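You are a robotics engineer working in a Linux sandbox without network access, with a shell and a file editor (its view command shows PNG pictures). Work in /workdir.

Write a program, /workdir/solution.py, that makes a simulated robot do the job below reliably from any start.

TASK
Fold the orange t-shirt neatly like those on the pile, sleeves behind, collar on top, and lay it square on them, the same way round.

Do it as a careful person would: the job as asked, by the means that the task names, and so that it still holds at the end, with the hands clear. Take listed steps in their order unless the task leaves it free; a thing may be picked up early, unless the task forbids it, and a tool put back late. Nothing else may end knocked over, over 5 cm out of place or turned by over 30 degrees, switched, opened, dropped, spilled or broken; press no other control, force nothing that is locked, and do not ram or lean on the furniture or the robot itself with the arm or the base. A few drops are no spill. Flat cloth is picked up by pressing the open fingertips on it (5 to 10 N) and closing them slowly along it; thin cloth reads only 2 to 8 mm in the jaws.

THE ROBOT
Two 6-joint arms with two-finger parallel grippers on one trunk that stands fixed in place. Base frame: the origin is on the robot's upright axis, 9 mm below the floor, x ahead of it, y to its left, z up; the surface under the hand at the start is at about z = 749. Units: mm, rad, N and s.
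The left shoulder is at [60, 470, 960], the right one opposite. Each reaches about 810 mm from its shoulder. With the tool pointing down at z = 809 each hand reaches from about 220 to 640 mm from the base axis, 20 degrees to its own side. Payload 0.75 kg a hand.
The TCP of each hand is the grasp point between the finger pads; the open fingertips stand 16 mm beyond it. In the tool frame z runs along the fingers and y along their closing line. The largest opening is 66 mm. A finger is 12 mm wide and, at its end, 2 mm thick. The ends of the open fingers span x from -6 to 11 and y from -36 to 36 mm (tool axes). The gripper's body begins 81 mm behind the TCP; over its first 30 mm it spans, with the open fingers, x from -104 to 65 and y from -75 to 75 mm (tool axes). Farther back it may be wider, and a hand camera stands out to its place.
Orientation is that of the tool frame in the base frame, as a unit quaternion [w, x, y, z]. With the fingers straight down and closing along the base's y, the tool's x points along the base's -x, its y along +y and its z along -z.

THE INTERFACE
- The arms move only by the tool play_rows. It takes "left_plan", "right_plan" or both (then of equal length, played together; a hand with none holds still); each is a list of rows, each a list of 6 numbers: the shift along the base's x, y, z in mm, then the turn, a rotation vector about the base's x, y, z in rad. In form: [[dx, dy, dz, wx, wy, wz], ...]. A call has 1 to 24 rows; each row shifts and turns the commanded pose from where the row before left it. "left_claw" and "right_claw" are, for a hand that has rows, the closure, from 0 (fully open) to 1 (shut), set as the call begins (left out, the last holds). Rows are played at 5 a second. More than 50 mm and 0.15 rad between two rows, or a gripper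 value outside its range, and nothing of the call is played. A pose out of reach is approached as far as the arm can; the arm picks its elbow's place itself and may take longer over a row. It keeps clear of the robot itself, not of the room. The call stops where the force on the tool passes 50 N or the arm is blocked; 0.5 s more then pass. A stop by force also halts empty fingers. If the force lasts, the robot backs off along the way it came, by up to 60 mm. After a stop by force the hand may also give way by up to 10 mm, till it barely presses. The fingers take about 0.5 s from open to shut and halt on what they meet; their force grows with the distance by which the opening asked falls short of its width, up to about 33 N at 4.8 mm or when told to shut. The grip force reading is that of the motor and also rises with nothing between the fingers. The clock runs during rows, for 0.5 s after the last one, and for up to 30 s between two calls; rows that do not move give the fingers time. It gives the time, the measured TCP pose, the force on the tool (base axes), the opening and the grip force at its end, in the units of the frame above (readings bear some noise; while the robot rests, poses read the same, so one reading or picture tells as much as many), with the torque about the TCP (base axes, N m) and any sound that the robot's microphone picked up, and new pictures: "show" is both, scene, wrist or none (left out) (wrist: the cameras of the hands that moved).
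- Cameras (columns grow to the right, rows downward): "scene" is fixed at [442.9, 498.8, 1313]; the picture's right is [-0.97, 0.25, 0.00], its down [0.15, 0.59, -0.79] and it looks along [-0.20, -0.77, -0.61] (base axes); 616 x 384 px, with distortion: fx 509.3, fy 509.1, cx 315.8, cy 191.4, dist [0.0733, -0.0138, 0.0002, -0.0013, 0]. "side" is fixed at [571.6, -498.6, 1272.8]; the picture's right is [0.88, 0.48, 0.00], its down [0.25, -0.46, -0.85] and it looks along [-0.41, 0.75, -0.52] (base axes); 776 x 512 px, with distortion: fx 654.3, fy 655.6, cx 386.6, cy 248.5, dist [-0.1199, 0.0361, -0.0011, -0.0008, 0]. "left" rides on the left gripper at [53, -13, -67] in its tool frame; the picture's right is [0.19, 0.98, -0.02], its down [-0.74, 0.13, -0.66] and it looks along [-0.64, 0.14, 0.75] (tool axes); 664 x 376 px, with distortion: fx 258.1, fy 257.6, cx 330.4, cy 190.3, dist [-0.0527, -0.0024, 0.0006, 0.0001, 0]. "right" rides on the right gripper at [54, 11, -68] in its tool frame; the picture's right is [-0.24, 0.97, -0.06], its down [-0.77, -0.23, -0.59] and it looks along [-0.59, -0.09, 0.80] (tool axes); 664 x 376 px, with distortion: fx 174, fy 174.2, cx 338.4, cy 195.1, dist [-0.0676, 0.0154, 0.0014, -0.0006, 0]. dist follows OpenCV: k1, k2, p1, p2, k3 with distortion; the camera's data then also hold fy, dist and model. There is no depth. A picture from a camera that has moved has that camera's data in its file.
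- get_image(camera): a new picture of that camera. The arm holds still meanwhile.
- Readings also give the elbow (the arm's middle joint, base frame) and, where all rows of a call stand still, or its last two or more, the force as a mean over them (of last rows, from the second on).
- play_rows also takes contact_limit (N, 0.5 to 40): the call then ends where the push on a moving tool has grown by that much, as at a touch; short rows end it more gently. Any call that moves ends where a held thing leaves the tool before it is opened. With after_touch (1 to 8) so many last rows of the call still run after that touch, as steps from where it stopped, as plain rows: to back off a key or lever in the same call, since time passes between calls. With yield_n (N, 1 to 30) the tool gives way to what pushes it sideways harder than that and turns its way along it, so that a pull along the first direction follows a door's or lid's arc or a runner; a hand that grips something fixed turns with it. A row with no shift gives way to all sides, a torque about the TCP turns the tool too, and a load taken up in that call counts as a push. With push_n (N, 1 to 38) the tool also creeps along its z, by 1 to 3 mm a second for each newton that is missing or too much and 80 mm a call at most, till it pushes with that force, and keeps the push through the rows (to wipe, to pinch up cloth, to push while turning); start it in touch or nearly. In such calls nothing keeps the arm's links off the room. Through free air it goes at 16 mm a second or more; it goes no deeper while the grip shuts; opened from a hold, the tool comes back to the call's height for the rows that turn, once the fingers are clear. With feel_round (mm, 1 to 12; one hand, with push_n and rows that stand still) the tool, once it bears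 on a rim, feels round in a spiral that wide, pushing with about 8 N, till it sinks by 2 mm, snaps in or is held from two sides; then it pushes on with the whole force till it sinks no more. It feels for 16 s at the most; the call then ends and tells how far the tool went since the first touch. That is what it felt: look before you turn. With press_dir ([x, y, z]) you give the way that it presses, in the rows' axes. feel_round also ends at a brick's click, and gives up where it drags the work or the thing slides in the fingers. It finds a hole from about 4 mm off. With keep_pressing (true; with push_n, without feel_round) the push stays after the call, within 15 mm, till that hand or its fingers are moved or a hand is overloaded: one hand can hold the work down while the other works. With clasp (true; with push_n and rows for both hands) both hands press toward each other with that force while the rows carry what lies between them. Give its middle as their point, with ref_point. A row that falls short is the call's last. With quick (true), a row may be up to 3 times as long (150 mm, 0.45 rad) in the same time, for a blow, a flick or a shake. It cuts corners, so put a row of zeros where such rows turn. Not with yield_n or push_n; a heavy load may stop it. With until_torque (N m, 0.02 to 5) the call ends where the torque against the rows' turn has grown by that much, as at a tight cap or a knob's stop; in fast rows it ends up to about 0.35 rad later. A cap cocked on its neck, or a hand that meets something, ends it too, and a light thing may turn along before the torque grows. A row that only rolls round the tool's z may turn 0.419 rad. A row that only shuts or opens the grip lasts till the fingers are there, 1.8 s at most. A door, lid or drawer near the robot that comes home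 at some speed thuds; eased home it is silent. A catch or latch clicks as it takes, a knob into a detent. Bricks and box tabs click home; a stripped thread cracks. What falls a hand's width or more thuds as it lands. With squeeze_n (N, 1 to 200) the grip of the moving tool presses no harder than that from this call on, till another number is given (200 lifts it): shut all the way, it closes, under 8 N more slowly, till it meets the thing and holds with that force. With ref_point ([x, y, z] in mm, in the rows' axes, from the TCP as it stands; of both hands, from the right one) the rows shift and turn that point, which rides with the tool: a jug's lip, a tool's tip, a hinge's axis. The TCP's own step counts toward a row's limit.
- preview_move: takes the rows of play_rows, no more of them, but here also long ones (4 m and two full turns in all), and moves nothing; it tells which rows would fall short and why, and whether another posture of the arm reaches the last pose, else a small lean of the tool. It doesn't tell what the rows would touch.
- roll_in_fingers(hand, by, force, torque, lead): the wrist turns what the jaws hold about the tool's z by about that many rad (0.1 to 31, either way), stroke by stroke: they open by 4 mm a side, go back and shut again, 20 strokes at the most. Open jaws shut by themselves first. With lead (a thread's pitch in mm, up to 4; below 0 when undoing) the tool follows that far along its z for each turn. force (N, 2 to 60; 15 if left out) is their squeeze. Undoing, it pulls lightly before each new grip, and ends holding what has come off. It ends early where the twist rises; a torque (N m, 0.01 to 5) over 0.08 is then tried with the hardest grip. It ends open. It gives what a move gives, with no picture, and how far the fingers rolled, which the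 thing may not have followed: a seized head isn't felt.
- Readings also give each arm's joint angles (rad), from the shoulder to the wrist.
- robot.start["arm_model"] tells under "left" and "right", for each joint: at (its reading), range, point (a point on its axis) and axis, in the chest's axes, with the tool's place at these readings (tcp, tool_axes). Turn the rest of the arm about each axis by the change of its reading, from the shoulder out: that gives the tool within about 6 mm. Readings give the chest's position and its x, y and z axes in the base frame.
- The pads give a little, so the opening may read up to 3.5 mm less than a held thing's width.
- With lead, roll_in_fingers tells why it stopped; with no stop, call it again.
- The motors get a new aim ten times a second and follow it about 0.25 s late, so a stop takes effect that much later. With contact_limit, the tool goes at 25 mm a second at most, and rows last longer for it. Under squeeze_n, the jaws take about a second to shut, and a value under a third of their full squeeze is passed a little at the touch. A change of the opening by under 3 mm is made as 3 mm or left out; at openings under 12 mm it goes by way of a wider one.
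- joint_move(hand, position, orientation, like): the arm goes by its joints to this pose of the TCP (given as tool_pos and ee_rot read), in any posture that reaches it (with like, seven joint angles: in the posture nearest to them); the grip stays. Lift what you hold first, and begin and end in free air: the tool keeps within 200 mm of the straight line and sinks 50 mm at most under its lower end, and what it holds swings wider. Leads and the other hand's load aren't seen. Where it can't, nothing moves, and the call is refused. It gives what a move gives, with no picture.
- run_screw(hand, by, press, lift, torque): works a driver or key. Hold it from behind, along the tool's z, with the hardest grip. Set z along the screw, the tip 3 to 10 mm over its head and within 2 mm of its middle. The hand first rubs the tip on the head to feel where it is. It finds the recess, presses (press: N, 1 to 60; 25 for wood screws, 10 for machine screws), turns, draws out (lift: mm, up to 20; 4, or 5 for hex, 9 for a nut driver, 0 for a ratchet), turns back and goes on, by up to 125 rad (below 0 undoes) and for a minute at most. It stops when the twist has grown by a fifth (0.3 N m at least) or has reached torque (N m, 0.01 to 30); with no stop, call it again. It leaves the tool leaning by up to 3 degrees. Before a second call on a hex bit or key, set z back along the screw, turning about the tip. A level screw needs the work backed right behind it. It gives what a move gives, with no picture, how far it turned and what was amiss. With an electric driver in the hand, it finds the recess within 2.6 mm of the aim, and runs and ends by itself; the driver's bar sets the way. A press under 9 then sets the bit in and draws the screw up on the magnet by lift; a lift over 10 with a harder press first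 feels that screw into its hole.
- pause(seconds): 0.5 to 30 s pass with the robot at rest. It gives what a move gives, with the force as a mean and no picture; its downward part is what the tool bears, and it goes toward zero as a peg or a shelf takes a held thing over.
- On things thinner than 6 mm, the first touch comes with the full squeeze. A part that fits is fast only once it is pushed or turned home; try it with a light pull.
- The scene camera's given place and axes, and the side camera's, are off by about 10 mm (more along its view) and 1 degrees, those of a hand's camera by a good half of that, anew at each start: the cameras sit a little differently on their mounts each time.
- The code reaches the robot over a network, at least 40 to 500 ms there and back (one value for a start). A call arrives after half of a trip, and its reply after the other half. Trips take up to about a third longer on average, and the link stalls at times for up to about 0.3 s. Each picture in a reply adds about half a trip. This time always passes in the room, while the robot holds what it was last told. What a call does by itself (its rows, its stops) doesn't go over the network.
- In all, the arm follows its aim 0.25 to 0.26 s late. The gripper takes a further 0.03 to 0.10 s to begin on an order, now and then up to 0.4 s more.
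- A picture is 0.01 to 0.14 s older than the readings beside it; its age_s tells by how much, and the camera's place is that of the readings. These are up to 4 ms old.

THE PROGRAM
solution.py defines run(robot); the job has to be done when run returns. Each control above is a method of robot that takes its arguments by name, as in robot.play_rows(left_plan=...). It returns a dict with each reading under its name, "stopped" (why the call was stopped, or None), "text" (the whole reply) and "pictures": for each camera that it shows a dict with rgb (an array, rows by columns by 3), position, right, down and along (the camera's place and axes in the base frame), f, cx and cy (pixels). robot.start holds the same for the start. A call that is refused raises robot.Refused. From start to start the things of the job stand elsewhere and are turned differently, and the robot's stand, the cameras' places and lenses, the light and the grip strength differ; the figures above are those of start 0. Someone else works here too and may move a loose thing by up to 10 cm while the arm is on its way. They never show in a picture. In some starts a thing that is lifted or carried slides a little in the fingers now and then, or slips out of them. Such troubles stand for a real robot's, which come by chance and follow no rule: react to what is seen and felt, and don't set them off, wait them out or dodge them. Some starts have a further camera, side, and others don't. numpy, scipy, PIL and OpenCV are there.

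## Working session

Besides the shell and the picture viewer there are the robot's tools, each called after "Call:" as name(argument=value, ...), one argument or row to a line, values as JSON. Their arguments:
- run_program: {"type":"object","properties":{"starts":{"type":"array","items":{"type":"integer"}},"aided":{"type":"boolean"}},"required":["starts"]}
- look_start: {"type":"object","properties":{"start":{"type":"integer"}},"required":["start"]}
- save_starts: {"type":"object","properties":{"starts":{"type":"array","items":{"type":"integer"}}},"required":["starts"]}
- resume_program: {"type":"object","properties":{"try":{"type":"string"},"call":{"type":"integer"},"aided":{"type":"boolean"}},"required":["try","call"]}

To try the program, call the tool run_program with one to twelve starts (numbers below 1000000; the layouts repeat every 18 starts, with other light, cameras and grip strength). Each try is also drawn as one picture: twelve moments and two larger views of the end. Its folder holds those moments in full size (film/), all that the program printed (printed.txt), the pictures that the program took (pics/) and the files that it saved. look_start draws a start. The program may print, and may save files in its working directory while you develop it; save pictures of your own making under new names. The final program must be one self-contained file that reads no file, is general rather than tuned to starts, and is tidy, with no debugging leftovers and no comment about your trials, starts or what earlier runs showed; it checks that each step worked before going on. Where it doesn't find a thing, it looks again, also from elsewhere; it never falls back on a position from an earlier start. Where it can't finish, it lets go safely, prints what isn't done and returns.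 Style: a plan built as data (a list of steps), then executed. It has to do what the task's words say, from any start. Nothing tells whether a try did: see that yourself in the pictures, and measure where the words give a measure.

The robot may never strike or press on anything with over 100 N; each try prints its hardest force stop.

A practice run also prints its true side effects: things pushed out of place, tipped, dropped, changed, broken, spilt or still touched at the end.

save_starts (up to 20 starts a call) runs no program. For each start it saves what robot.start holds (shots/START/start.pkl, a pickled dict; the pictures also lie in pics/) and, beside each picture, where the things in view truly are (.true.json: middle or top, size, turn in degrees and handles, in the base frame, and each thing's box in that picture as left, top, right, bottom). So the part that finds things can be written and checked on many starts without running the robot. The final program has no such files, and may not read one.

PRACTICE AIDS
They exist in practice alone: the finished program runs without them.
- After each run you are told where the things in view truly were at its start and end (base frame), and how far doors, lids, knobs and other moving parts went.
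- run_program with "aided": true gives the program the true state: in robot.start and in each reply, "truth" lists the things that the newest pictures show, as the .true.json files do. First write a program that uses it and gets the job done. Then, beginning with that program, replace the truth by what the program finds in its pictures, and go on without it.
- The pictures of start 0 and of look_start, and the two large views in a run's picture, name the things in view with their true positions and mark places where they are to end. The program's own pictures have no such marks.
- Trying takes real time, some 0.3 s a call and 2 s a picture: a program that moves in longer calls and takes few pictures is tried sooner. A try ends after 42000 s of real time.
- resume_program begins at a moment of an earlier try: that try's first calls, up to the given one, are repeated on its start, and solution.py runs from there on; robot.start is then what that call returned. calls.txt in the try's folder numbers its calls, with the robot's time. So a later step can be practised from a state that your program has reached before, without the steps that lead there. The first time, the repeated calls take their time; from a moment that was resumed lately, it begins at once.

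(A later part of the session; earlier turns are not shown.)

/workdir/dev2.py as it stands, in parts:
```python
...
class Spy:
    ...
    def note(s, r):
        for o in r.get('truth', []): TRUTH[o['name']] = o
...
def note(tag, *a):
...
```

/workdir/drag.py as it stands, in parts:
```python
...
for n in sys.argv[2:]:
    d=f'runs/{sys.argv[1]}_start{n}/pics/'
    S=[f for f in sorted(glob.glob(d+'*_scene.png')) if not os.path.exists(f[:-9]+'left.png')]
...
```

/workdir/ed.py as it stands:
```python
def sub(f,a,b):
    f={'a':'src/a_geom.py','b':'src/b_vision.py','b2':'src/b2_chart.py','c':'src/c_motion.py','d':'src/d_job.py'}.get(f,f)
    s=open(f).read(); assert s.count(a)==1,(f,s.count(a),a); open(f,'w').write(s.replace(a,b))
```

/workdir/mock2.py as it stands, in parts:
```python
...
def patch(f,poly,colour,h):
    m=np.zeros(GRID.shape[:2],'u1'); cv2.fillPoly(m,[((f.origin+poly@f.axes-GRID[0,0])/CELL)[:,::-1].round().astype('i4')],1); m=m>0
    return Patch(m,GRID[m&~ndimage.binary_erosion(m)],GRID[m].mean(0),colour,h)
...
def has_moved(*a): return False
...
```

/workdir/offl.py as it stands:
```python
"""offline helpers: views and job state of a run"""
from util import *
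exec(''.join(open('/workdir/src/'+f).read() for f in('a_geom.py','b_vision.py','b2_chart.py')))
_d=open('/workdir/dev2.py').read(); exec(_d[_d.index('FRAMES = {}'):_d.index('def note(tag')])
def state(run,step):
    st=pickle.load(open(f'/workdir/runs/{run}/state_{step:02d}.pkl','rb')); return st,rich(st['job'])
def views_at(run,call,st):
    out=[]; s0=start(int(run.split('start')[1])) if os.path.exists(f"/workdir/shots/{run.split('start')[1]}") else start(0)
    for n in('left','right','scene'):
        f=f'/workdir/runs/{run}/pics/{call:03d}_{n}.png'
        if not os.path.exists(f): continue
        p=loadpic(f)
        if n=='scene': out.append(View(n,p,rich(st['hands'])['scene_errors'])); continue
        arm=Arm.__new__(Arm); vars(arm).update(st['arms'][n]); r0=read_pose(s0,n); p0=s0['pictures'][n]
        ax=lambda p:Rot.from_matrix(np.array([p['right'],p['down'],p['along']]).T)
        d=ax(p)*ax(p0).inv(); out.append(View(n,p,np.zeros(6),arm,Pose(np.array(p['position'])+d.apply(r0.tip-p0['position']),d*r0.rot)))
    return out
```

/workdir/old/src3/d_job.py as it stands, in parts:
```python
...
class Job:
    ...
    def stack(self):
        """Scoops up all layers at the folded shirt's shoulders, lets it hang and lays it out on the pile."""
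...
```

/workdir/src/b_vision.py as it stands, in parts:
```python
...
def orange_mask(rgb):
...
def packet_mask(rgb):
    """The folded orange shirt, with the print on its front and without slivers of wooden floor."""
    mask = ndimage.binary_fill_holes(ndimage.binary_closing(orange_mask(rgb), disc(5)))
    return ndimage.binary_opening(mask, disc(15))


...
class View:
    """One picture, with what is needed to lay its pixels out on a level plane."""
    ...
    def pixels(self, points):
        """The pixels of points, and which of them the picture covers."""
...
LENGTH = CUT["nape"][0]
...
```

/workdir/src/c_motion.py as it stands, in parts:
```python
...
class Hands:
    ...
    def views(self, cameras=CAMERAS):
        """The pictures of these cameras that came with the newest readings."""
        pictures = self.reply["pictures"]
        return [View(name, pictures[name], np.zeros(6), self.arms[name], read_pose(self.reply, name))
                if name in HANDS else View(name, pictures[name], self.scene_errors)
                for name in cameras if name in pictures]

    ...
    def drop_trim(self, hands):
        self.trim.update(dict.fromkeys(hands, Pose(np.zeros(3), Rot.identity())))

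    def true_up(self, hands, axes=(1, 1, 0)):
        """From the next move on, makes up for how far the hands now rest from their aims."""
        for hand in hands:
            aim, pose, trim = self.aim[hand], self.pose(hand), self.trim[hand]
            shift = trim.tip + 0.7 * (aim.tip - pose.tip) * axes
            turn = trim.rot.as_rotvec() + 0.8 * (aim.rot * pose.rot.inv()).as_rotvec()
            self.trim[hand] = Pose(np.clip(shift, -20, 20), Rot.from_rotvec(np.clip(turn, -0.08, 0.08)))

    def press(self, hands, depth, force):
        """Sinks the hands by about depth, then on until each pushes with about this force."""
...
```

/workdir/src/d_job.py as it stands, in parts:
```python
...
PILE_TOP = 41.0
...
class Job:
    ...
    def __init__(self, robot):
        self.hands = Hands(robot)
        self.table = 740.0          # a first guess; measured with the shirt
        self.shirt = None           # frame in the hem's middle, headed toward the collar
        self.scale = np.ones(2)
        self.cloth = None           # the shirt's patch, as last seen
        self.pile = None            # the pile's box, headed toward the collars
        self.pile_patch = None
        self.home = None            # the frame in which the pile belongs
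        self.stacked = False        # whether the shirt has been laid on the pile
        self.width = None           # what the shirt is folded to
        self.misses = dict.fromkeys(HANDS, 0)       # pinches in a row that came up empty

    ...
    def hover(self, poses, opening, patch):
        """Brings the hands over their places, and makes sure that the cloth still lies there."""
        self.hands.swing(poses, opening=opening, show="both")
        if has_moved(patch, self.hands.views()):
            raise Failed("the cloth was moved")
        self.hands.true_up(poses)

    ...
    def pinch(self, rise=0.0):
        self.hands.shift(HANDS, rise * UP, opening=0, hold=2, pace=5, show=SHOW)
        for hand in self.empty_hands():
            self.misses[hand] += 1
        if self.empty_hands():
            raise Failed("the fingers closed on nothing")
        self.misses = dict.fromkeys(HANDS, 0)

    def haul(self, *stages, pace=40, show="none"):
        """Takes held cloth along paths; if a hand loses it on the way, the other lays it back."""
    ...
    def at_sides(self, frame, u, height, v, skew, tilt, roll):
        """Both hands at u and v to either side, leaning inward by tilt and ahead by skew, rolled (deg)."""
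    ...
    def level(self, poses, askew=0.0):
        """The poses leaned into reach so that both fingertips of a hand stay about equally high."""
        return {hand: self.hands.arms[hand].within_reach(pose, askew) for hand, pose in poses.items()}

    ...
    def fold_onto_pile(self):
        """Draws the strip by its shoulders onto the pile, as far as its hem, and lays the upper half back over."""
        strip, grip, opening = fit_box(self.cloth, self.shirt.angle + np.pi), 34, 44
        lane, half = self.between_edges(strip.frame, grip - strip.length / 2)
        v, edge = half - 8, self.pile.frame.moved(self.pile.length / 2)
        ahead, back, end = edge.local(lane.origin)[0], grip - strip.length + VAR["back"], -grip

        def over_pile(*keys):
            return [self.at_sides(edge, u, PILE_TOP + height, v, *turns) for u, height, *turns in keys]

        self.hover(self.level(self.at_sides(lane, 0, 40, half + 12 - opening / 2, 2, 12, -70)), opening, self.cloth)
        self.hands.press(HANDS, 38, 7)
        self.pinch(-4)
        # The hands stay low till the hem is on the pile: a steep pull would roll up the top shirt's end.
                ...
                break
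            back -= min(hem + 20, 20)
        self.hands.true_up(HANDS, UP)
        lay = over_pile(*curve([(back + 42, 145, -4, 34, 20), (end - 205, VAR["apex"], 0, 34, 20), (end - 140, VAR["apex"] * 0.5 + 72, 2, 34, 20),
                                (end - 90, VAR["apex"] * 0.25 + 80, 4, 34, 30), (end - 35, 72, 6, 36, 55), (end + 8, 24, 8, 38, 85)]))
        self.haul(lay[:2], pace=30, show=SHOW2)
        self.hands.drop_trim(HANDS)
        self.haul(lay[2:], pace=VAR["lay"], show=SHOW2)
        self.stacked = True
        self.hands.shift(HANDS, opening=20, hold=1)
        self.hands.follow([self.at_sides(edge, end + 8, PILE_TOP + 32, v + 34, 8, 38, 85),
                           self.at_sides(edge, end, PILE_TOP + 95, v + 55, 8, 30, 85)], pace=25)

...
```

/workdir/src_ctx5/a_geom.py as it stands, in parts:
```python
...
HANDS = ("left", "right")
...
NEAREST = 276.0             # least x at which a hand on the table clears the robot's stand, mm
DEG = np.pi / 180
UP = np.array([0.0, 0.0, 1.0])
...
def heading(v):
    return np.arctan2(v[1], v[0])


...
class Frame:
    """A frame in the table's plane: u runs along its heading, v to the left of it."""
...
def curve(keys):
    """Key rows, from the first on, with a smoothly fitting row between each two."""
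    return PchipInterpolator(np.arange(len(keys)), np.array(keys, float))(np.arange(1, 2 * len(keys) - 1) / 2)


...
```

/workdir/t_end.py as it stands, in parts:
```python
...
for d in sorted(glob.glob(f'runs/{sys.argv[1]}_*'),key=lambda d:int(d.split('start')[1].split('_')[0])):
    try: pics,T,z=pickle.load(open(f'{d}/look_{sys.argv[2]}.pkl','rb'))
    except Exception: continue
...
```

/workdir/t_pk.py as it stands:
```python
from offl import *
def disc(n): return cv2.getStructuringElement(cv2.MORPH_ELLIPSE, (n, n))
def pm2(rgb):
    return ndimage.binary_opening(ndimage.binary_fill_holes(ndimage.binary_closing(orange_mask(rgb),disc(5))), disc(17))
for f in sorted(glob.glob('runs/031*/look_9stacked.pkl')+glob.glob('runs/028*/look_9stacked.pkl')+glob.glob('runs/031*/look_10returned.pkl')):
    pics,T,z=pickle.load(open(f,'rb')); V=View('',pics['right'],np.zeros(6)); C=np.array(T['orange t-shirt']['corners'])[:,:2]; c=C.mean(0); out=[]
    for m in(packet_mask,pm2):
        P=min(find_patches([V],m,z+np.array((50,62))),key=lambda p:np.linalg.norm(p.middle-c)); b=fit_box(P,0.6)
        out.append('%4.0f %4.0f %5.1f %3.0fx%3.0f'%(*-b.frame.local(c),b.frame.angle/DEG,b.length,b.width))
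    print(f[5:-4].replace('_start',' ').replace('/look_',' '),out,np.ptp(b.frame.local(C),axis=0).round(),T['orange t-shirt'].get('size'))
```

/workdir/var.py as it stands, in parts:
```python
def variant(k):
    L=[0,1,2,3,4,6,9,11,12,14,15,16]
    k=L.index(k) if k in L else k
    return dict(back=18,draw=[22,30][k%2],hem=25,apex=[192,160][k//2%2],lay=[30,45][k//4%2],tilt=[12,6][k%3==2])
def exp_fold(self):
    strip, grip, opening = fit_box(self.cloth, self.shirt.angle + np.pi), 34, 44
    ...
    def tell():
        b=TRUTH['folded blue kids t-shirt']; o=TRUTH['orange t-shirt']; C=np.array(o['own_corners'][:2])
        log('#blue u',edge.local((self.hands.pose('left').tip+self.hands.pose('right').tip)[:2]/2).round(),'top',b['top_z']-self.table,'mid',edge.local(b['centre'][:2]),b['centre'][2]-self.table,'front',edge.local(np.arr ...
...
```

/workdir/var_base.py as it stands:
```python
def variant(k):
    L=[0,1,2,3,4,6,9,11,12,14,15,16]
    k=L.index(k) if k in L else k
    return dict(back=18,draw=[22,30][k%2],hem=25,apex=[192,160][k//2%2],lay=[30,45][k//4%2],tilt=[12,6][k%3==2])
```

View /workdir/v/m.png

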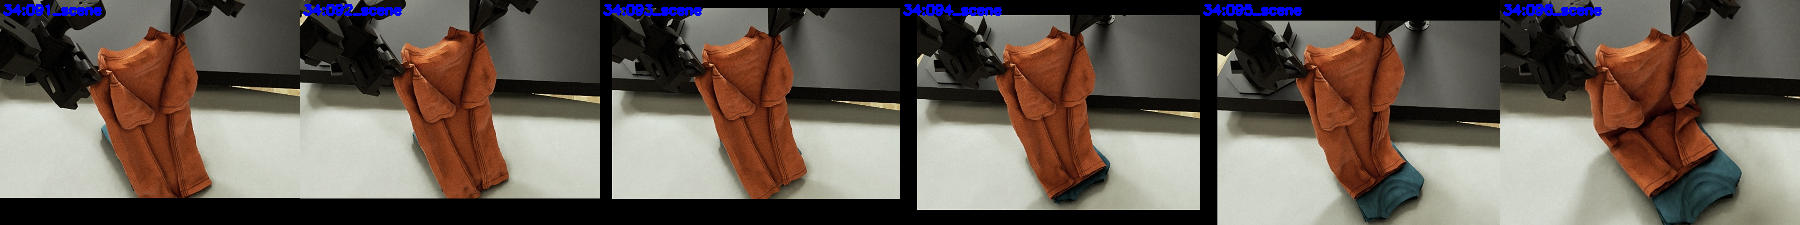

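```bash
cd /workdir && cat > strips.py <<'E'
"""strips.py RUN tag starts: top views of the strip's collar half"""
from offl import *
import sys
cols=[]
for n in sys.argv[3].split(','):
    d=f'runs/{sys.argv[1]}_start{n}'; pics,T,z=pickle.load(open(f'{d}/look_{sys.argv[2]}.pkl','rb')); o=T['orange t-shirt']
    hem=np.array(o['own_corners'])[:2,:2].mean(0); neck=np.array(o['neck'][:2]); F=Frame(neck,heading(neck-hem))
    u,v=np.meshgrid(np.arange(30,-450,-1.3),np.arange(130,-130,-1.3),indexing='ij'); P=np.dstack([F.origin+np.stack([u,v],-1)@F.axes,u*0+z+8]); best=None
    for c,p in pics.items():
        V=View('',p,np.zeros(6)); px,ok=V.pixels(P); im=cv2.remap(V.rgb,px.astype('f4'),None,cv2.INTER_CUBIC)*ok[...,None]
        s=orange_mask(im)[:170].sum()**3.0*np.linalg.norm(px[60,50]-px[60,150])**.5*np.linalg.norm(px[20,100]-px[120,100])**.5
        if best is None or s>best[0]: best=s,im
    im=np.ascontiguousarray(best[1][...,::-1]); im=np.clip(im*(215/np.percentile(im[100:300,60:140,2],80)),0,255).astype('u1'); cv2.putText(im,n,(3,14),0,0.5,(255,0,0),2); cv2.line(im,(100,0),(100,20),(255,0,0)); cols.append(im)
cv2.imwrite('v/m.png',np.hstack(cols))
E
python strips.py 036 7strip 34,18,19,20,22,27,29,30,32; grep -h "^# strip" runs/036_start{34,18,19,20,22,27,29,30,32}/log.txt | sed -E 's/np.float64//g;s/\.0//g;s/[()]/ /g;s/ +/ /g' | awk 'NR%3==0'
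```

```text
# strip Box 630,122 -142.3° 407x159 [ 153 , 157 , 157 , 156 , 171 ] @53 t129
# strip Box 627,113 -143.6° 407x153 [ 147 , 154 , 150 , 150 , 153 ] @53 t109
# strip Box 633,122 -141.6° 419x150 [ 142 , 148 , 149 , 149 , 156 ] @56 t119
# strip Box 633,120 -141.7° 413x158 [ 151 , 155 , 154 , 159 , 162 ] @50 t121
# strip Box 632,122 -142° 410x151 [ 152 , 149 , 144 , 148 , 159 ] @67 t154
# strip Box 635,120 -143.1° 411x173 [ 164 , 173 , 170 , 172 , 180 ] @49 t138
# strip Box 637,118 -142.8° 407x163 [ 151 , 160 , 160 , 164 , 168 ] @56 t130
# strip Box 630,111 -144.2° 415x145 [ 134 , 143 , 147 , 145 , 158 ] @57 t128
# strip Box 632,112 -143.4° 422x158 [ 152 , 157 , 155 , 155 , 162 ] @52 t105
```

View /workdir/v/m.png

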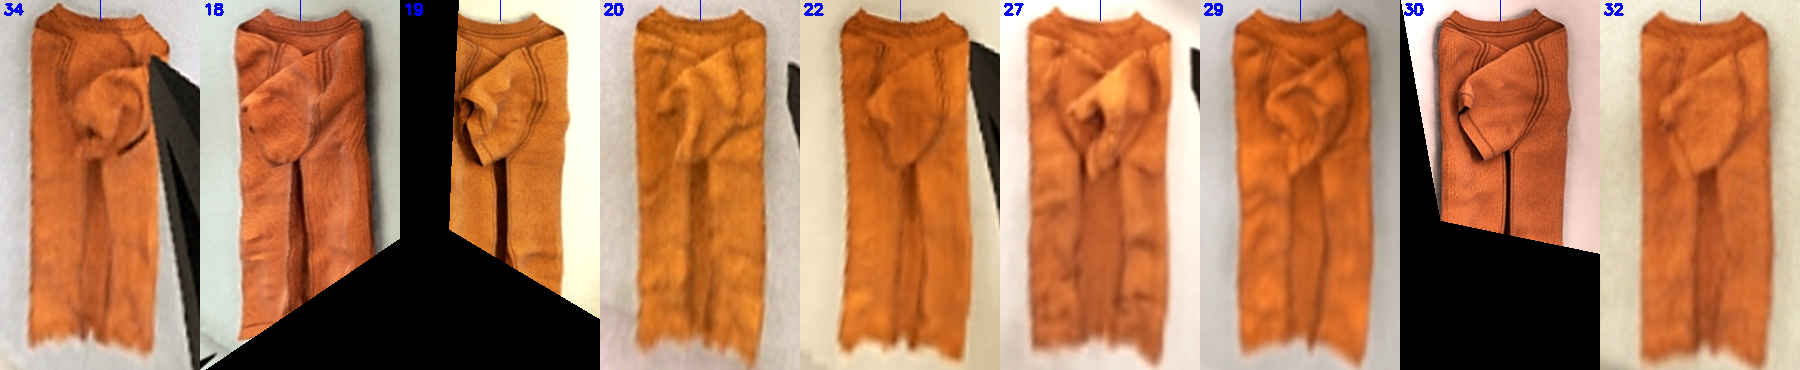

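```bash
cd /workdir && python - <<'E'
from ed import sub
sub('b','''    return ndimage.binary_opening(mask, disc(15))
''','''    mask = ndimage.binary_opening(mask, disc(13)).astype(np.uint8)
    for contour in cv2.findContours(mask, cv2.RETR_EXTERNAL, cv2.CHAIN_APPROX_SIMPLE)[0]:
        cv2.fillConvexPoly(mask, cv2.convexHull(contour), 1)
    return mask > 0
''')
sub('d','''        if has_moved(patch, self.hands.views()):
''','''        if np.linalg.norm(patch.middle - self.doubted) > 10 and has_moved(patch, self.hands.views()):
            self.doubted = patch.middle
''')
sub('d','''        self.misses = dict.fromkeys(HANDS, 0)       # pinches''','''        self.doubted = np.zeros(2)  # where cloth last seemed to have left; found there again, it has not
        self.misses = dict.fromkeys(HANDS, 0)       # pinches''')
s=open('src/d_job.py').read()
a=s.index('        ahead, back, end ='); b=s.index('        self.stacked = True')
s=s[:a]+'''        back, end = grip + 24 - LENGTH * self.scale[0], -4 - grip

        def over_pile(*keys):
            return [self.at_sides(edge, u, PILE_TOP + height, v, *turns) for u, height, *turns in keys]

        self.hover(self.level(self.at_sides(lane, 0, 40, half + 12 - opening / 2, 2, 12, -70)), opening, self.cloth)
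        self.hands.press(HANDS, 38, 7)
        self.pinch(-4)
        # A long drag over the pile's edge would roll up the top shirt; hung free, the strip would unfold.
        self.haul([self.at_sides(lane, 0, 8, v, 2, 12, -70), self.at_sides(lane, 0, 45, v, 4, 15, -60),
                   self.at_sides(lane, -5, 100, v, 5, 20, -50)] + over_pile((10, 150, 5, 28, -25)), pace=30)
        self.hands.true_up(HANDS, UP)
        self.haul(over_pile((-50, 205, 2, 34, 0), (-75, 245, 2, 34, 20)), pace=25, show="both")
        note("lifted")
        low = STAND_TOP + 28 - self.table - PILE_TOP
        if VAR["mode"] > 0:
            self.haul(over_pile((-115, 285, 0, 34, 15), (-142, 300, 0, 34, 15)), pace=20, show="both")
            note("steep")
        self.hands.drop_trim(HANDS)
        if VAR["mode"] == 0:
            self.haul(over_pile((-160, 210, 0, 34, 5), (-225, 145, 0, 34, -10), (-255, low, -2, 34, -15), (back, low, -4, 34, -10), (back + 45, 145, -4, 34, 20)), pace=35)
        if VAR["mode"] == 1:
            self.haul(over_pile((-220, 235, 0, 34, 5), (-278, 160, -2, 34, -5), (-305, low, -4, 34, -10), (back, low, -4, 34, -10), (back + 45, 145, -4, 34, 20)), pace=35)
        if VAR["mode"] == 2:
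            self.haul(over_pile((-220, 235, 0, 34, 10), (-275, 160, -2, 34, 10), (back + 50, 160, -4, 34, 15)), pace=35)
        self.hands.true_up(HANDS, UP)
        lay = over_pile(*curve([(back + 50, 150, -4, 34, 20), (end - 200, 182, 0, 34, 25), (end - 140, 163, 2, 34, 25),
                                (end - 90, 126, 4, 34, 32), (end - 35, 72, 6, 36, 55), (end + 8, 24, 8, 38, 85)]))
        self.haul(lay[:2], pace=30, show="both")
        note("drawn")
        self.hands.drop_trim(HANDS)
        self.haul(lay[2:], pace=30, show=SHOW2)
'''+s[b:]
open('src/d_job.py','w').write(s)
sub('a','DEG = np.pi','STAND_TOP = 833.0           # height of that stand, mm\nDEG = np.pi')
open('var.py','w').write('''def variant(k):
    L=[0,16,3,1,6,5,7,8,9,10,13,17]
    k=L.index(k) if k in L else k
    return dict(mode=k%3,tilt=[12,6][k%2])
''')
E
cp var.py var_base.py; python mk.py && for n in 0 16 3; do python mock2.py $n | tail -4; done; sed -i 's/for m in(packet_mask,pm2)/for m in(packet_mask,)/; s#^for f in .*#for f in sorted(glob.glob("runs/036*/look_9stacked.pkl")+glob.glob("runs/031_start15/look_9stacked.pkl")+glob.glob("runs/036_start33/look_10returned.pkl")):#' t_pk.py; python t_pk.py; python t_end.py 036 10returned
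```

```text
   RISK right [548. -59. 738.] [  11.   52. -166.] True 18.1
   RISK right [548. -59. 775.] [  13.   55. -154.] True 18.2
# STEP slide the pile back to its place @74 t138
The orange shirt lies folded on the pile.
   RISK right [548. -59. 738.] [  11.   52. -166.] True 18.1
   RISK right [548. -59. 775.] [  13.   55. -154.] True 18.2
# STEP slide the pile back to its place @75 t142
The orange shirt lies folded on the pile.
   RISK right [548. -59. 738.] [  11.   52. -166.] True 18.1
   RISK right [548. -59. 775.] [  13.   55. -154.] True 18.2
# STEP slide the pile back to its place @74 t137
The orange shirt lies folded on the pile.
031 15 9stacked ['   5    2  34.4 225x190'] [231. 175.] None
036 18 9stacked ['  -2    1  33.4 200x178'] [201. 172.] None
036 19 9stacked ['   6   -3  36.2 208x184'] [203. 176.] None
036 20 9stacked ['  -2    4  37.7 207x183'] [211. 178.] None
036 21 9stacked ['  -0    5  39.7 205x189'] [216. 186.] None
036 22 9stacked ['   5    4  37.2 208x182'] [204. 172.] None
036 24 9stacked ['  13   -1  34.4 206x190'] [201. 185.] None
036 27 9stacked ['  -4   -1  38.3 202x204'] [222. 194.] None
036 29 9stacked ['   5   -2  35.3 201x193'] [200. 186.] None
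036 30 9stacked ['   1    1  34.3 203x186'] [198. 183.] None
036 32 9stacked ['   3    5  35.4 210x191'] [203. 180.] None
036 33 10returned ['  25   -2  43.4 184x185'] [203. 181.] None
036 33 9stacked ['   8   -3  35.0 210x187'] [200. 179.] None
18 hem [[110,14 106,-8]] neck [116,1] O [[-87,-72 -78,97 115,87 116,-72]] B [[-98,69 101,-91]] teal [9,4] top 77
19 hem [[93,12 98,-1]] neck [112,1] O [[-97,-78 -84,96 101,93 107,-78]] B [[-98,70 98,93]] teal [8,5] top 84
20 hem [[98,22 93,-4]] neck [103,18] O [[-103,88 -91,-83 103,89 109,-69]] B [[-110,69 108,78]] teal [2,11] top 79
21 hem [[107,1 104,-24]] neck [112,0] O [[-90,-93 -85,87 111,-88 119,71]] B [[-99,-69 98,92]] teal [12,4] top 80
22 hem [[103,11 103,-13]] neck [117,-3] O [[-94,-76 -86,90 110,-82 114,79]] B [[-100,-69 100,92]] teal [11,5] top 74
24 hem [[78,20 85,-2]] neck [98,15] O [[-111,97 -101,-82 80,109 95,-74]] B [[-110,69 106,79]] teal [-2,11] top 79
27 hem [[105,11 103,-24]] neck [106,-7] O [[-98,-94 -84,92 113,-91 119,78]] B [[-100,-69 100,92]] teal [11,6] top 86
29 hem [[112,31 112,0]] neck [125,-2] O [[-81,-77 -76,103 108,-86 120,98]] B [[-99,-69 100,-91]] teal [10,6] top 70
30 hem [[87,30 89,16]] neck [106,1] O [[-99,-79 -99,94 91,100 95,-84]] B [[-110,69 109,80]] teal [3,11] top 75
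32 hem [[85,10 85,-19]] neck [108,-13] O [[-99,-90 -97,88 101,-95 103,80]] B [[-100,-69 100,92]] teal [9,5] top 80
33 hem [[93,14 94,-15]] neck [112,-2] O [[-95,-79 -91,89 105,-88 106,85]] B [[-100,-69 99,93]] teal [10,1] top 77
```

Call:
run_program(
  starts=[0,34,3,19,6,23,25,26,27,28,31,35],
  aided=true,
)

```text
start 0: the program ran to its end; ended at 177 s after 75 calls; force stops 0; side effects: none; picture: runs/042_start0/film.png
truly, at the start (base frame, mm): orange t-shirt middle [426.0, 54.0, 751.0], its own corners (two of the hem, then the upper outer ends) [[197.0, -117.0, 751.0], [191.0, 216.0, 751.0], [535.0, 309.0, 752.0], [545.0, -196.0, 752.0]], the middle of its top edge [628.0, 58.0, 751.0], 100% lying open; folded blue kids t-shirt middle [365.0, -447.0, 779.0]; folded teal kids t-shirt middle [362.0, -439.0, 759.0]
truly, at the end (base frame, mm): orange t-shirt middle [358.0, -449.0, 800.0], its own corners (two of the hem, then the upper outer ends) [[441.0, -483.0, 801.0], [435.0, -504.0, 804.0], [339.0, -520.0, 797.0], [342.0, -353.0, 802.0]], the middle of its top edge [461.0, -495.0, 791.0], 27% lying open; folded blue kids t-shirt middle [374.0, -458.0, 777.0]; folded teal kids t-shirt middle [377.0, -454.0, 758.0]
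The orange shirt lies folded on the pile.

start 34: the program ran to its end; ended at 213 s after 82 calls; force stops 0; side effects: none; picture: runs/042_start34/film.png
truly, at the start (base frame, mm): orange t-shirt middle [455.0, -81.0, 740.0], its own corners (two of the hem, then the upper outer ends) [[205.0, -218.0, 740.0], [245.0, 112.0, 740.0], [599.0, 155.0, 740.0], [538.0, -346.0, 741.0]], the middle of its top edge [656.0, -106.0, 739.0], 100% lying open; folded blue kids t-shirt middle [384.0, -523.0, 768.0]; folded teal kids t-shirt middle [379.0, -516.0, 748.0]
truly, at the end (base frame, mm): orange t-shirt middle [382.0, -504.0, 787.0], its own corners (two of the hem, then the upper outer ends) [[481.0, -492.0, 788.0], [473.0, -526.0, 787.0], [349.0, -586.0, 780.0], [379.0, -429.0, 784.0]], the middle of its top edge [497.0, -521.0, 780.0], 28% lying open; folded blue kids t-shirt middle [405.0, -512.0, 766.0]; folded teal kids t-shirt middle [402.0, -509.0, 747.0]
The orange shirt lies folded on the pile.

start 3: the program ran to its end; ended at 250 s after 83 calls; force stops 0; side effects: none; picture: runs/042_start3/film.png
truly, at the start (base frame, mm): orange t-shirt middle [443.0, 148.0, 750.0], its own corners (two of the hem, then the upper outer ends) [[209.0, -16.0, 749.0], [213.0, 317.0, 750.0], [560.0, 399.0, 750.0], [554.0, -106.0, 750.0]], the middle of its top edge [645.0, 145.0, 749.0], 100% lying open; folded blue kids t-shirt middle [487.0, -297.0, 778.0]; folded teal kids t-shirt middle [479.0, -294.0, 757.0]
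truly, at the end (base frame, mm): orange t-shirt middle [469.0, -293.0, 801.0], its own corners (two of the hem, then the upper outer ends) [[543.0, -239.0, 799.0], [546.0, -269.0, 800.0], [509.0, -331.0, 791.0], [425.0, -282.0, 795.0]], the middle of its top edge [579.0, -257.0, 794.0], 26% lying open; folded blue kids t-shirt middle [498.0, -291.0, 776.0]; folded teal kids t-shirt middle [492.0, -289.0, 757.0]
The orange shirt lies folded on the pile.

start 19: the program ran to its end; ended at 186 s after 79 calls; force stops 0; side effects: none; picture: runs/042_start19/film.png
truly, at the start (base frame, mm): orange t-shirt middle [454.0, 50.0, 741.0], its own corners (two of the hem, then the upper outer ends) [[183.0, -40.0, 740.0], [282.0, 278.0, 741.0], [639.0, 256.0, 741.0], [488.0, -225.0, 741.0]], the middle of its top edge [647.0, -11.0, 740.0], 100% lying open; folded blue kids t-shirt middle [322.0, -393.0, 769.0]; folded teal kids t-shirt middle [314.0, -390.0, 748.0]
truly, at the end (base frame, mm): orange t-shirt middle [317.0, -391.0, 791.0], its own corners (two of the hem, then the upper outer ends) [[397.0, -352.0, 796.0], [405.0, -364.0, 796.0], [332.0, -342.0, 796.0], [278.0, -329.0, 789.0]], the middle of its top edge [418.0, -341.0, 785.0], 26% lying open; folded blue kids t-shirt middle [338.0, -393.0, 767.0]; folded teal kids t-shirt middle [332.0, -391.0, 748.0]
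truly, parts that move: socket switch turns from -7 (shut) to 7 (open) degrees: -7 at the start, -7 to -7 on the way, -7 at the end; second socket switch turns from -7 (shut) to 7 (open) degrees: 7 at the start, 7 to 7 on the way, 7 at the end
The orange shirt lies folded on the pile.

start 6: the program crashed; ended at 176 s after 70 calls; force stops 0; side effects: kid pile was pushed out of place; picture: runs/042_start6/film.png
truly, at the start (base frame, mm): orange t-shirt middle [437.0, 25.0, 751.0], its own corners (two of the hem, then the upper outer ends) [[194.0, -126.0, 750.0], [216.0, 206.0, 751.0], [567.0, 269.0, 751.0], [534.0, -234.0, 751.0]], the middle of its top edge [639.0, 12.0, 750.0], 100% lying open; folded blue kids t-shirt middle [414.0, -426.0, 779.0]; folded teal kids t-shirt middle [406.0, -428.0, 758.0]
truly, at the end (base frame, mm): orange t-shirt middle [340.0, -98.0, 803.0], its own corners (two of the hem, then the upper outer ends) [[406.0, -38.0, 802.0], [411.0, -48.0, 807.0], [336.0, -64.0, 817.0], [296.0, -46.0, 808.0]], the middle of its top edge [434.0, -35.0, 798.0], 27% lying open; folded blue kids t-shirt middle [358.0, -94.0, 777.0]; folded teal kids t-shirt middle [350.0, -94.0, 757.0]
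truly, parts that move: socket switch turns from -7 (shut) to 7 (open) degrees: -7 at the start, -7 to -7 on the way, -7 at the end; second socket switch turns from -7 (shut) to 7 (open) degrees: 7 at the start, 7 to 7 on the way, 7 at the end
^^^^^^^^^^^^^
  File "solution.py", line 1122, in follow
    try: _follow(s, path, *args, **how)
         ~~~~~~~^^^^^^^^^^^^^^^^^^^^^^^
  File "solution.py", line 584, in follow
    self.reply = self.robot.play_rows(show=show if last else "none", **plans, **claws)
                 ~~~~~~~~~~~~~~~~~~~~^^^^^^^^^^^^^^^^^^^^^^^^^^^^^^^^^^^^^^^^^^^^^^^^^
  File "solution.py", line 1116, in call
    r = getattr(s.r, name)(**k); CALLS[0] += 1; s.note(r); return r
           ~~~~~~~~~~~~^^
Refused: -0.0015151515151514694 is not a number from 0 to 1

During handling of the above exception, another exception occurred:

Traceback (most recent call last):
  File "solution.py", line 1191, in run
    _run(spy)
    ~~~~^^^^^
  File "solution.py", line 1092, in run
    undone = execute(job, make_plan())
  File "solution.py", line 1083, in execute
    job.let_go()
    ~~~~~~~~~~^^
  File "solution.py", line 806, in let_go
    self.hands.shift([hand], opening=max(24, self.hands.opening(hand)), hold=1)
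    ~~~~~~~~~~~~~~~~^^^^^^^^^^^^^^^^^^^^^^^^^^^^^^^^^^^^^^^^^^^^^^^^^^^^^^^^^^^
  File "solution.py", line 602, in shift
    self.go({hand: Pose(self.aim[hand].tip + by, self.aim[hand].rot) for hand in hands}, **how)
    ~~~~~~~^^^^^^^^^^^^^^^^^^^^^^^^^^^^^^^^^^^^^^^^^^^^^^^^^^^^^^^^^^^^^^^^^^^^^^^^^^^^^^^^^^^^
  File "solution.py", line 599, in go
    self.follow([poses], **how)
    ~~~~~~~~~~~^^^^^^^^^^^^^^^^
  File "solution.py", line 1122, in follow
    try: _follow(s, path, *args, **how)
         ~~~~~~~^^^^^^^^^^^^^^^^^^^^^^^
  File "solution.py", line 584, in follow
    self.reply = self.robot.play_rows(show=show if last else "none", **plans, **claws)
                 ~~~~~~~~~~~~~~~~~~~~^^^^^^^^^^^^^^^^^^^^^^^^^^^^^^^^^^^^^^^^^^^^^^^^^
  File "solution.py", line 1116, in call
    r = getattr(s.r, name)(**k); CALLS[0] += 1; s.note(r); return r
Refused: -0.0015151515151514694 is not a number from 0 to 1

start 23: the program ran to its end; ended at 206 s after 79 calls; force stops 0; side effects: none; picture: runs/042_start23/film.png
truly, at the start (base frame, mm): orange t-shirt middle [462.0, 50.0, 746.0], its own corners (two of the hem, then the upper outer ends) [[243.0, -133.0, 745.0], [219.0, 199.0, 746.0], [558.0, 310.0, 746.0], [595.0, -193.0, 746.0]], the middle of its top edge [664.0, 65.0, 745.0], 100% lying open; folded blue kids t-shirt middle [351.0, -357.0, 774.0]; folded teal kids t-shirt middle [344.0, -352.0, 753.0]
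truly, at the end (base frame, mm): orange t-shirt middle [337.0, -357.0, 797.0], its own corners (two of the hem, then the upper outer ends) [[416.0, -316.0, 792.0], [427.0, -350.0, 794.0], [370.0, -423.0, 789.0], [303.0, -306.0, 792.0]], the middle of its top edge [456.0, -339.0, 786.0], 27% lying open; folded blue kids t-shirt middle [373.0, -361.0, 772.0]; folded teal kids t-shirt middle [367.0, -358.0, 753.0]
The orange shirt lies folded on the pile.

start 25: the program ran to its end; ended at 182 s after 82 calls; force stops 0; side effects: none; picture: runs/042_start25/film.png
truly, at the start (base frame, mm): orange t-shirt middle [428.0, 58.0, 741.0], its own corners (two of the hem, then the upper outer ends) [[202.0, -117.0, 741.0], [190.0, 216.0, 741.0], [533.0, 314.0, 742.0], [551.0, -190.0, 742.0]], the middle of its top edge [630.0, 65.0, 741.0], 100% lying open; folded blue kids t-shirt middle [352.0, -408.0, 769.0]; folded teal kids t-shirt middle [345.0, -404.0, 749.0]
truly, at the end (base frame, mm): orange t-shirt middle [346.0, -402.0, 793.0], its own corners (two of the hem, then the upper outer ends) [[429.0, -374.0, 794.0], [437.0, -403.0, 796.0], [378.0, -429.0, 784.0], [328.0, -340.0, 796.0]], the middle of its top edge [453.0, -368.0, 785.0], 27% lying open; folded blue kids t-shirt middle [366.0, -403.0, 768.0]; folded teal kids t-shirt middle [363.0, -399.0, 748.0]
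truly, parts that move: socket switch turns from -7 (shut) to 7 (open) degrees: -7 at the start, -7 to -7 on the way, -7 at the end; second socket switch turns from -7 (shut) to 7 (open) degrees: 7 at the start, 7 to 7 on the way, 7 at the end
The orange shirt lies folded on the pile.

start 26: the program ran to its end; ended at 224 s after 113 calls; force stops 0; side effects: none; picture: runs/042_start26/film.png
truly, at the start (base frame, mm): orange t-shirt middle [502.0, 137.0, 736.0], its own corners (two of the hem, then the upper outer ends) [[286.0, -49.0, 736.0], [256.0, 282.0, 736.0], [594.0, 398.0, 737.0], [638.0, -104.0, 737.0]], the middle of its top edge [704.0, 155.0, 736.0], 100% lying open; folded blue kids t-shirt middle [517.0, -346.0, 764.0]; folded teal kids t-shirt middle [511.0, -340.0, 744.0]
truly, at the end (base frame, mm): orange t-shirt middle [498.0, -342.0, 785.0], its own corners (two of the hem, then the upper outer ends) [[592.0, -325.0, 785.0], [590.0, -344.0, 785.0], [521.0, -399.0, 778.0], [488.0, -271.0, 783.0]], the middle of its top edge [611.0, -345.0, 776.0], 27% lying open; folded blue kids t-shirt middle [525.0, -347.0, 762.0]; folded teal kids t-shirt middle [522.0, -344.0, 743.0]
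The orange shirt lies folded on the pile.

start 27: the program ran to its end; ended at 251 s after 85 calls; force stops 0; side effects: none; picture: runs/042_start27/film.png
truly, at the start (base frame, mm): orange t-shirt middle [458.0, 109.0, 745.0], its own corners (two of the hem, then the upper outer ends) [[212.0, -35.0, 745.0], [243.0, 297.0, 745.0], [596.0, 349.0, 746.0], [548.0, -153.0, 746.0]], the middle of its top edge [660.0, 90.0, 745.0], 100% lying open
truly, at the end (base frame, mm): orange t-shirt middle [521.0, -299.0, 793.0], its own corners (two of the hem, then the upper outer ends) [[613.0, -284.0, 795.0], [599.0, -325.0, 801.0], [541.0, -352.0, 781.0], [490.0, -244.0, 791.0]], the middle of its top edge [635.0, -334.0, 785.0], 28% lying open; folded teal kids t-shirt middle [547.0, -314.0, 752.0]
truly, parts that move: socket switch turns from -7 (shut) to 7 (open) degrees: -7 at the start, -7 to -7 on the way, -7 at the end; second socket switch turns from -7 (shut) to 7 (open) degrees: 7 at the start, 7 to 7 on the way, 7 at the end
The orange shirt lies folded on the pile.

start 28: the program ran to its end; ended at 187 s after 83 calls; force stops 0; side effects: none; picture: runs/042_start28/film.png
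truly, at the start (base frame, mm): orange t-shirt middle [453.0, 52.0, 739.0], its own corners (two of the hem, then the upper outer ends) [[218.0, -110.0, 738.0], [224.0, 223.0, 739.0], [571.0, 302.0, 740.0], [563.0, -202.0, 739.0]], the middle of its top edge [655.0, 49.0, 738.0], 100% lying open; folded blue kids t-shirt middle [492.0, -397.0, 767.0]; folded teal kids t-shirt middle [485.0, -393.0, 746.0]
truly, at the end (base frame, mm): orange t-shirt middle [472.0, -391.0, 788.0], its own corners (two of the hem, then the upper outer ends) [[556.0, -355.0, 790.0], [567.0, -376.0, 787.0], [497.0, -422.0, 777.0], [451.0, -353.0, 780.0]], the middle of its top edge [583.0, -359.0, 779.0], 26% lying open; folded blue kids t-shirt middle [495.0, -392.0, 765.0]; folded teal kids t-shirt middle [491.0, -389.0, 746.0]
The orange shirt lies folded on the pile.

start 31: the program ran to its end; ended at 172 s after 77 calls; force stops 0; side effects: none; picture: runs/042_start31/film.png
truly, at the start (base frame, mm): orange t-shirt middle [496.0, 137.0, 746.0], its own corners (two of the hem, then the upper outer ends) [[262.0, -26.0, 745.0], [267.0, 307.0, 746.0], [615.0, 387.0, 746.0], [606.0, -117.0, 746.0]], the middle of its top edge [699.0, 134.0, 745.0], 100% lying open; folded blue kids t-shirt middle [406.0, -284.0, 774.0]; folded teal kids t-shirt middle [400.0, -278.0, 753.0]
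truly, at the end (base frame, mm): orange t-shirt middle [392.0, -279.0, 795.0], its own corners (two of the hem, then the upper outer ends) [[490.0, -262.0, 794.0], [484.0, -294.0, 793.0], [409.0, -353.0, 794.0], [348.0, -189.0, 788.0]], the middle of its top edge [507.0, -278.0, 788.0], 28% lying open; folded blue kids t-shirt middle [412.0, -280.0, 772.0]; folded teal kids t-shirt middle [408.0, -275.0, 753.0]
The orange shirt lies folded on the pile.

start 35: the program ran to its end; ended at 221 s after 78 calls; force stops 0; side effects: none; picture: runs/042_start35/film.png
truly, at the start (base frame, mm): orange t-shirt middle [466.0, 27.0, 746.0], its own corners (two of the hem, then the upper outer ends) [[190.0, -47.0, 746.0], [308.0, 264.0, 746.0], [663.0, 222.0, 747.0], [484.0, -250.0, 747.0]], the middle of its top edge [655.0, -45.0, 746.0], 100% lying open; folded blue kids t-shirt middle [316.0, -423.0, 774.0]; folded teal kids t-shirt middle [311.0, -417.0, 754.0]
truly, at the end (base frame, mm): orange t-shirt middle [310.0, -422.0, 796.0], its own corners (two of the hem, then the upper outer ends) [[396.0, -389.0, 794.0], [390.0, -430.0, 798.0], [333.0, -501.0, 793.0], [297.0, -364.0, 791.0]], the middle of its top edge [430.0, -431.0, 787.0], 27% lying open; folded blue kids t-shirt middle [342.0, -434.0, 772.0]; folded teal kids t-shirt middle [337.0, -430.0, 753.0]
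truly, parts that move: socket switch turns from -7 (shut) to 7 (open) degrees: -7 at the start, -7 to -7 on the way, -7 at the end
The orange shirt lies folded on the pile.
```

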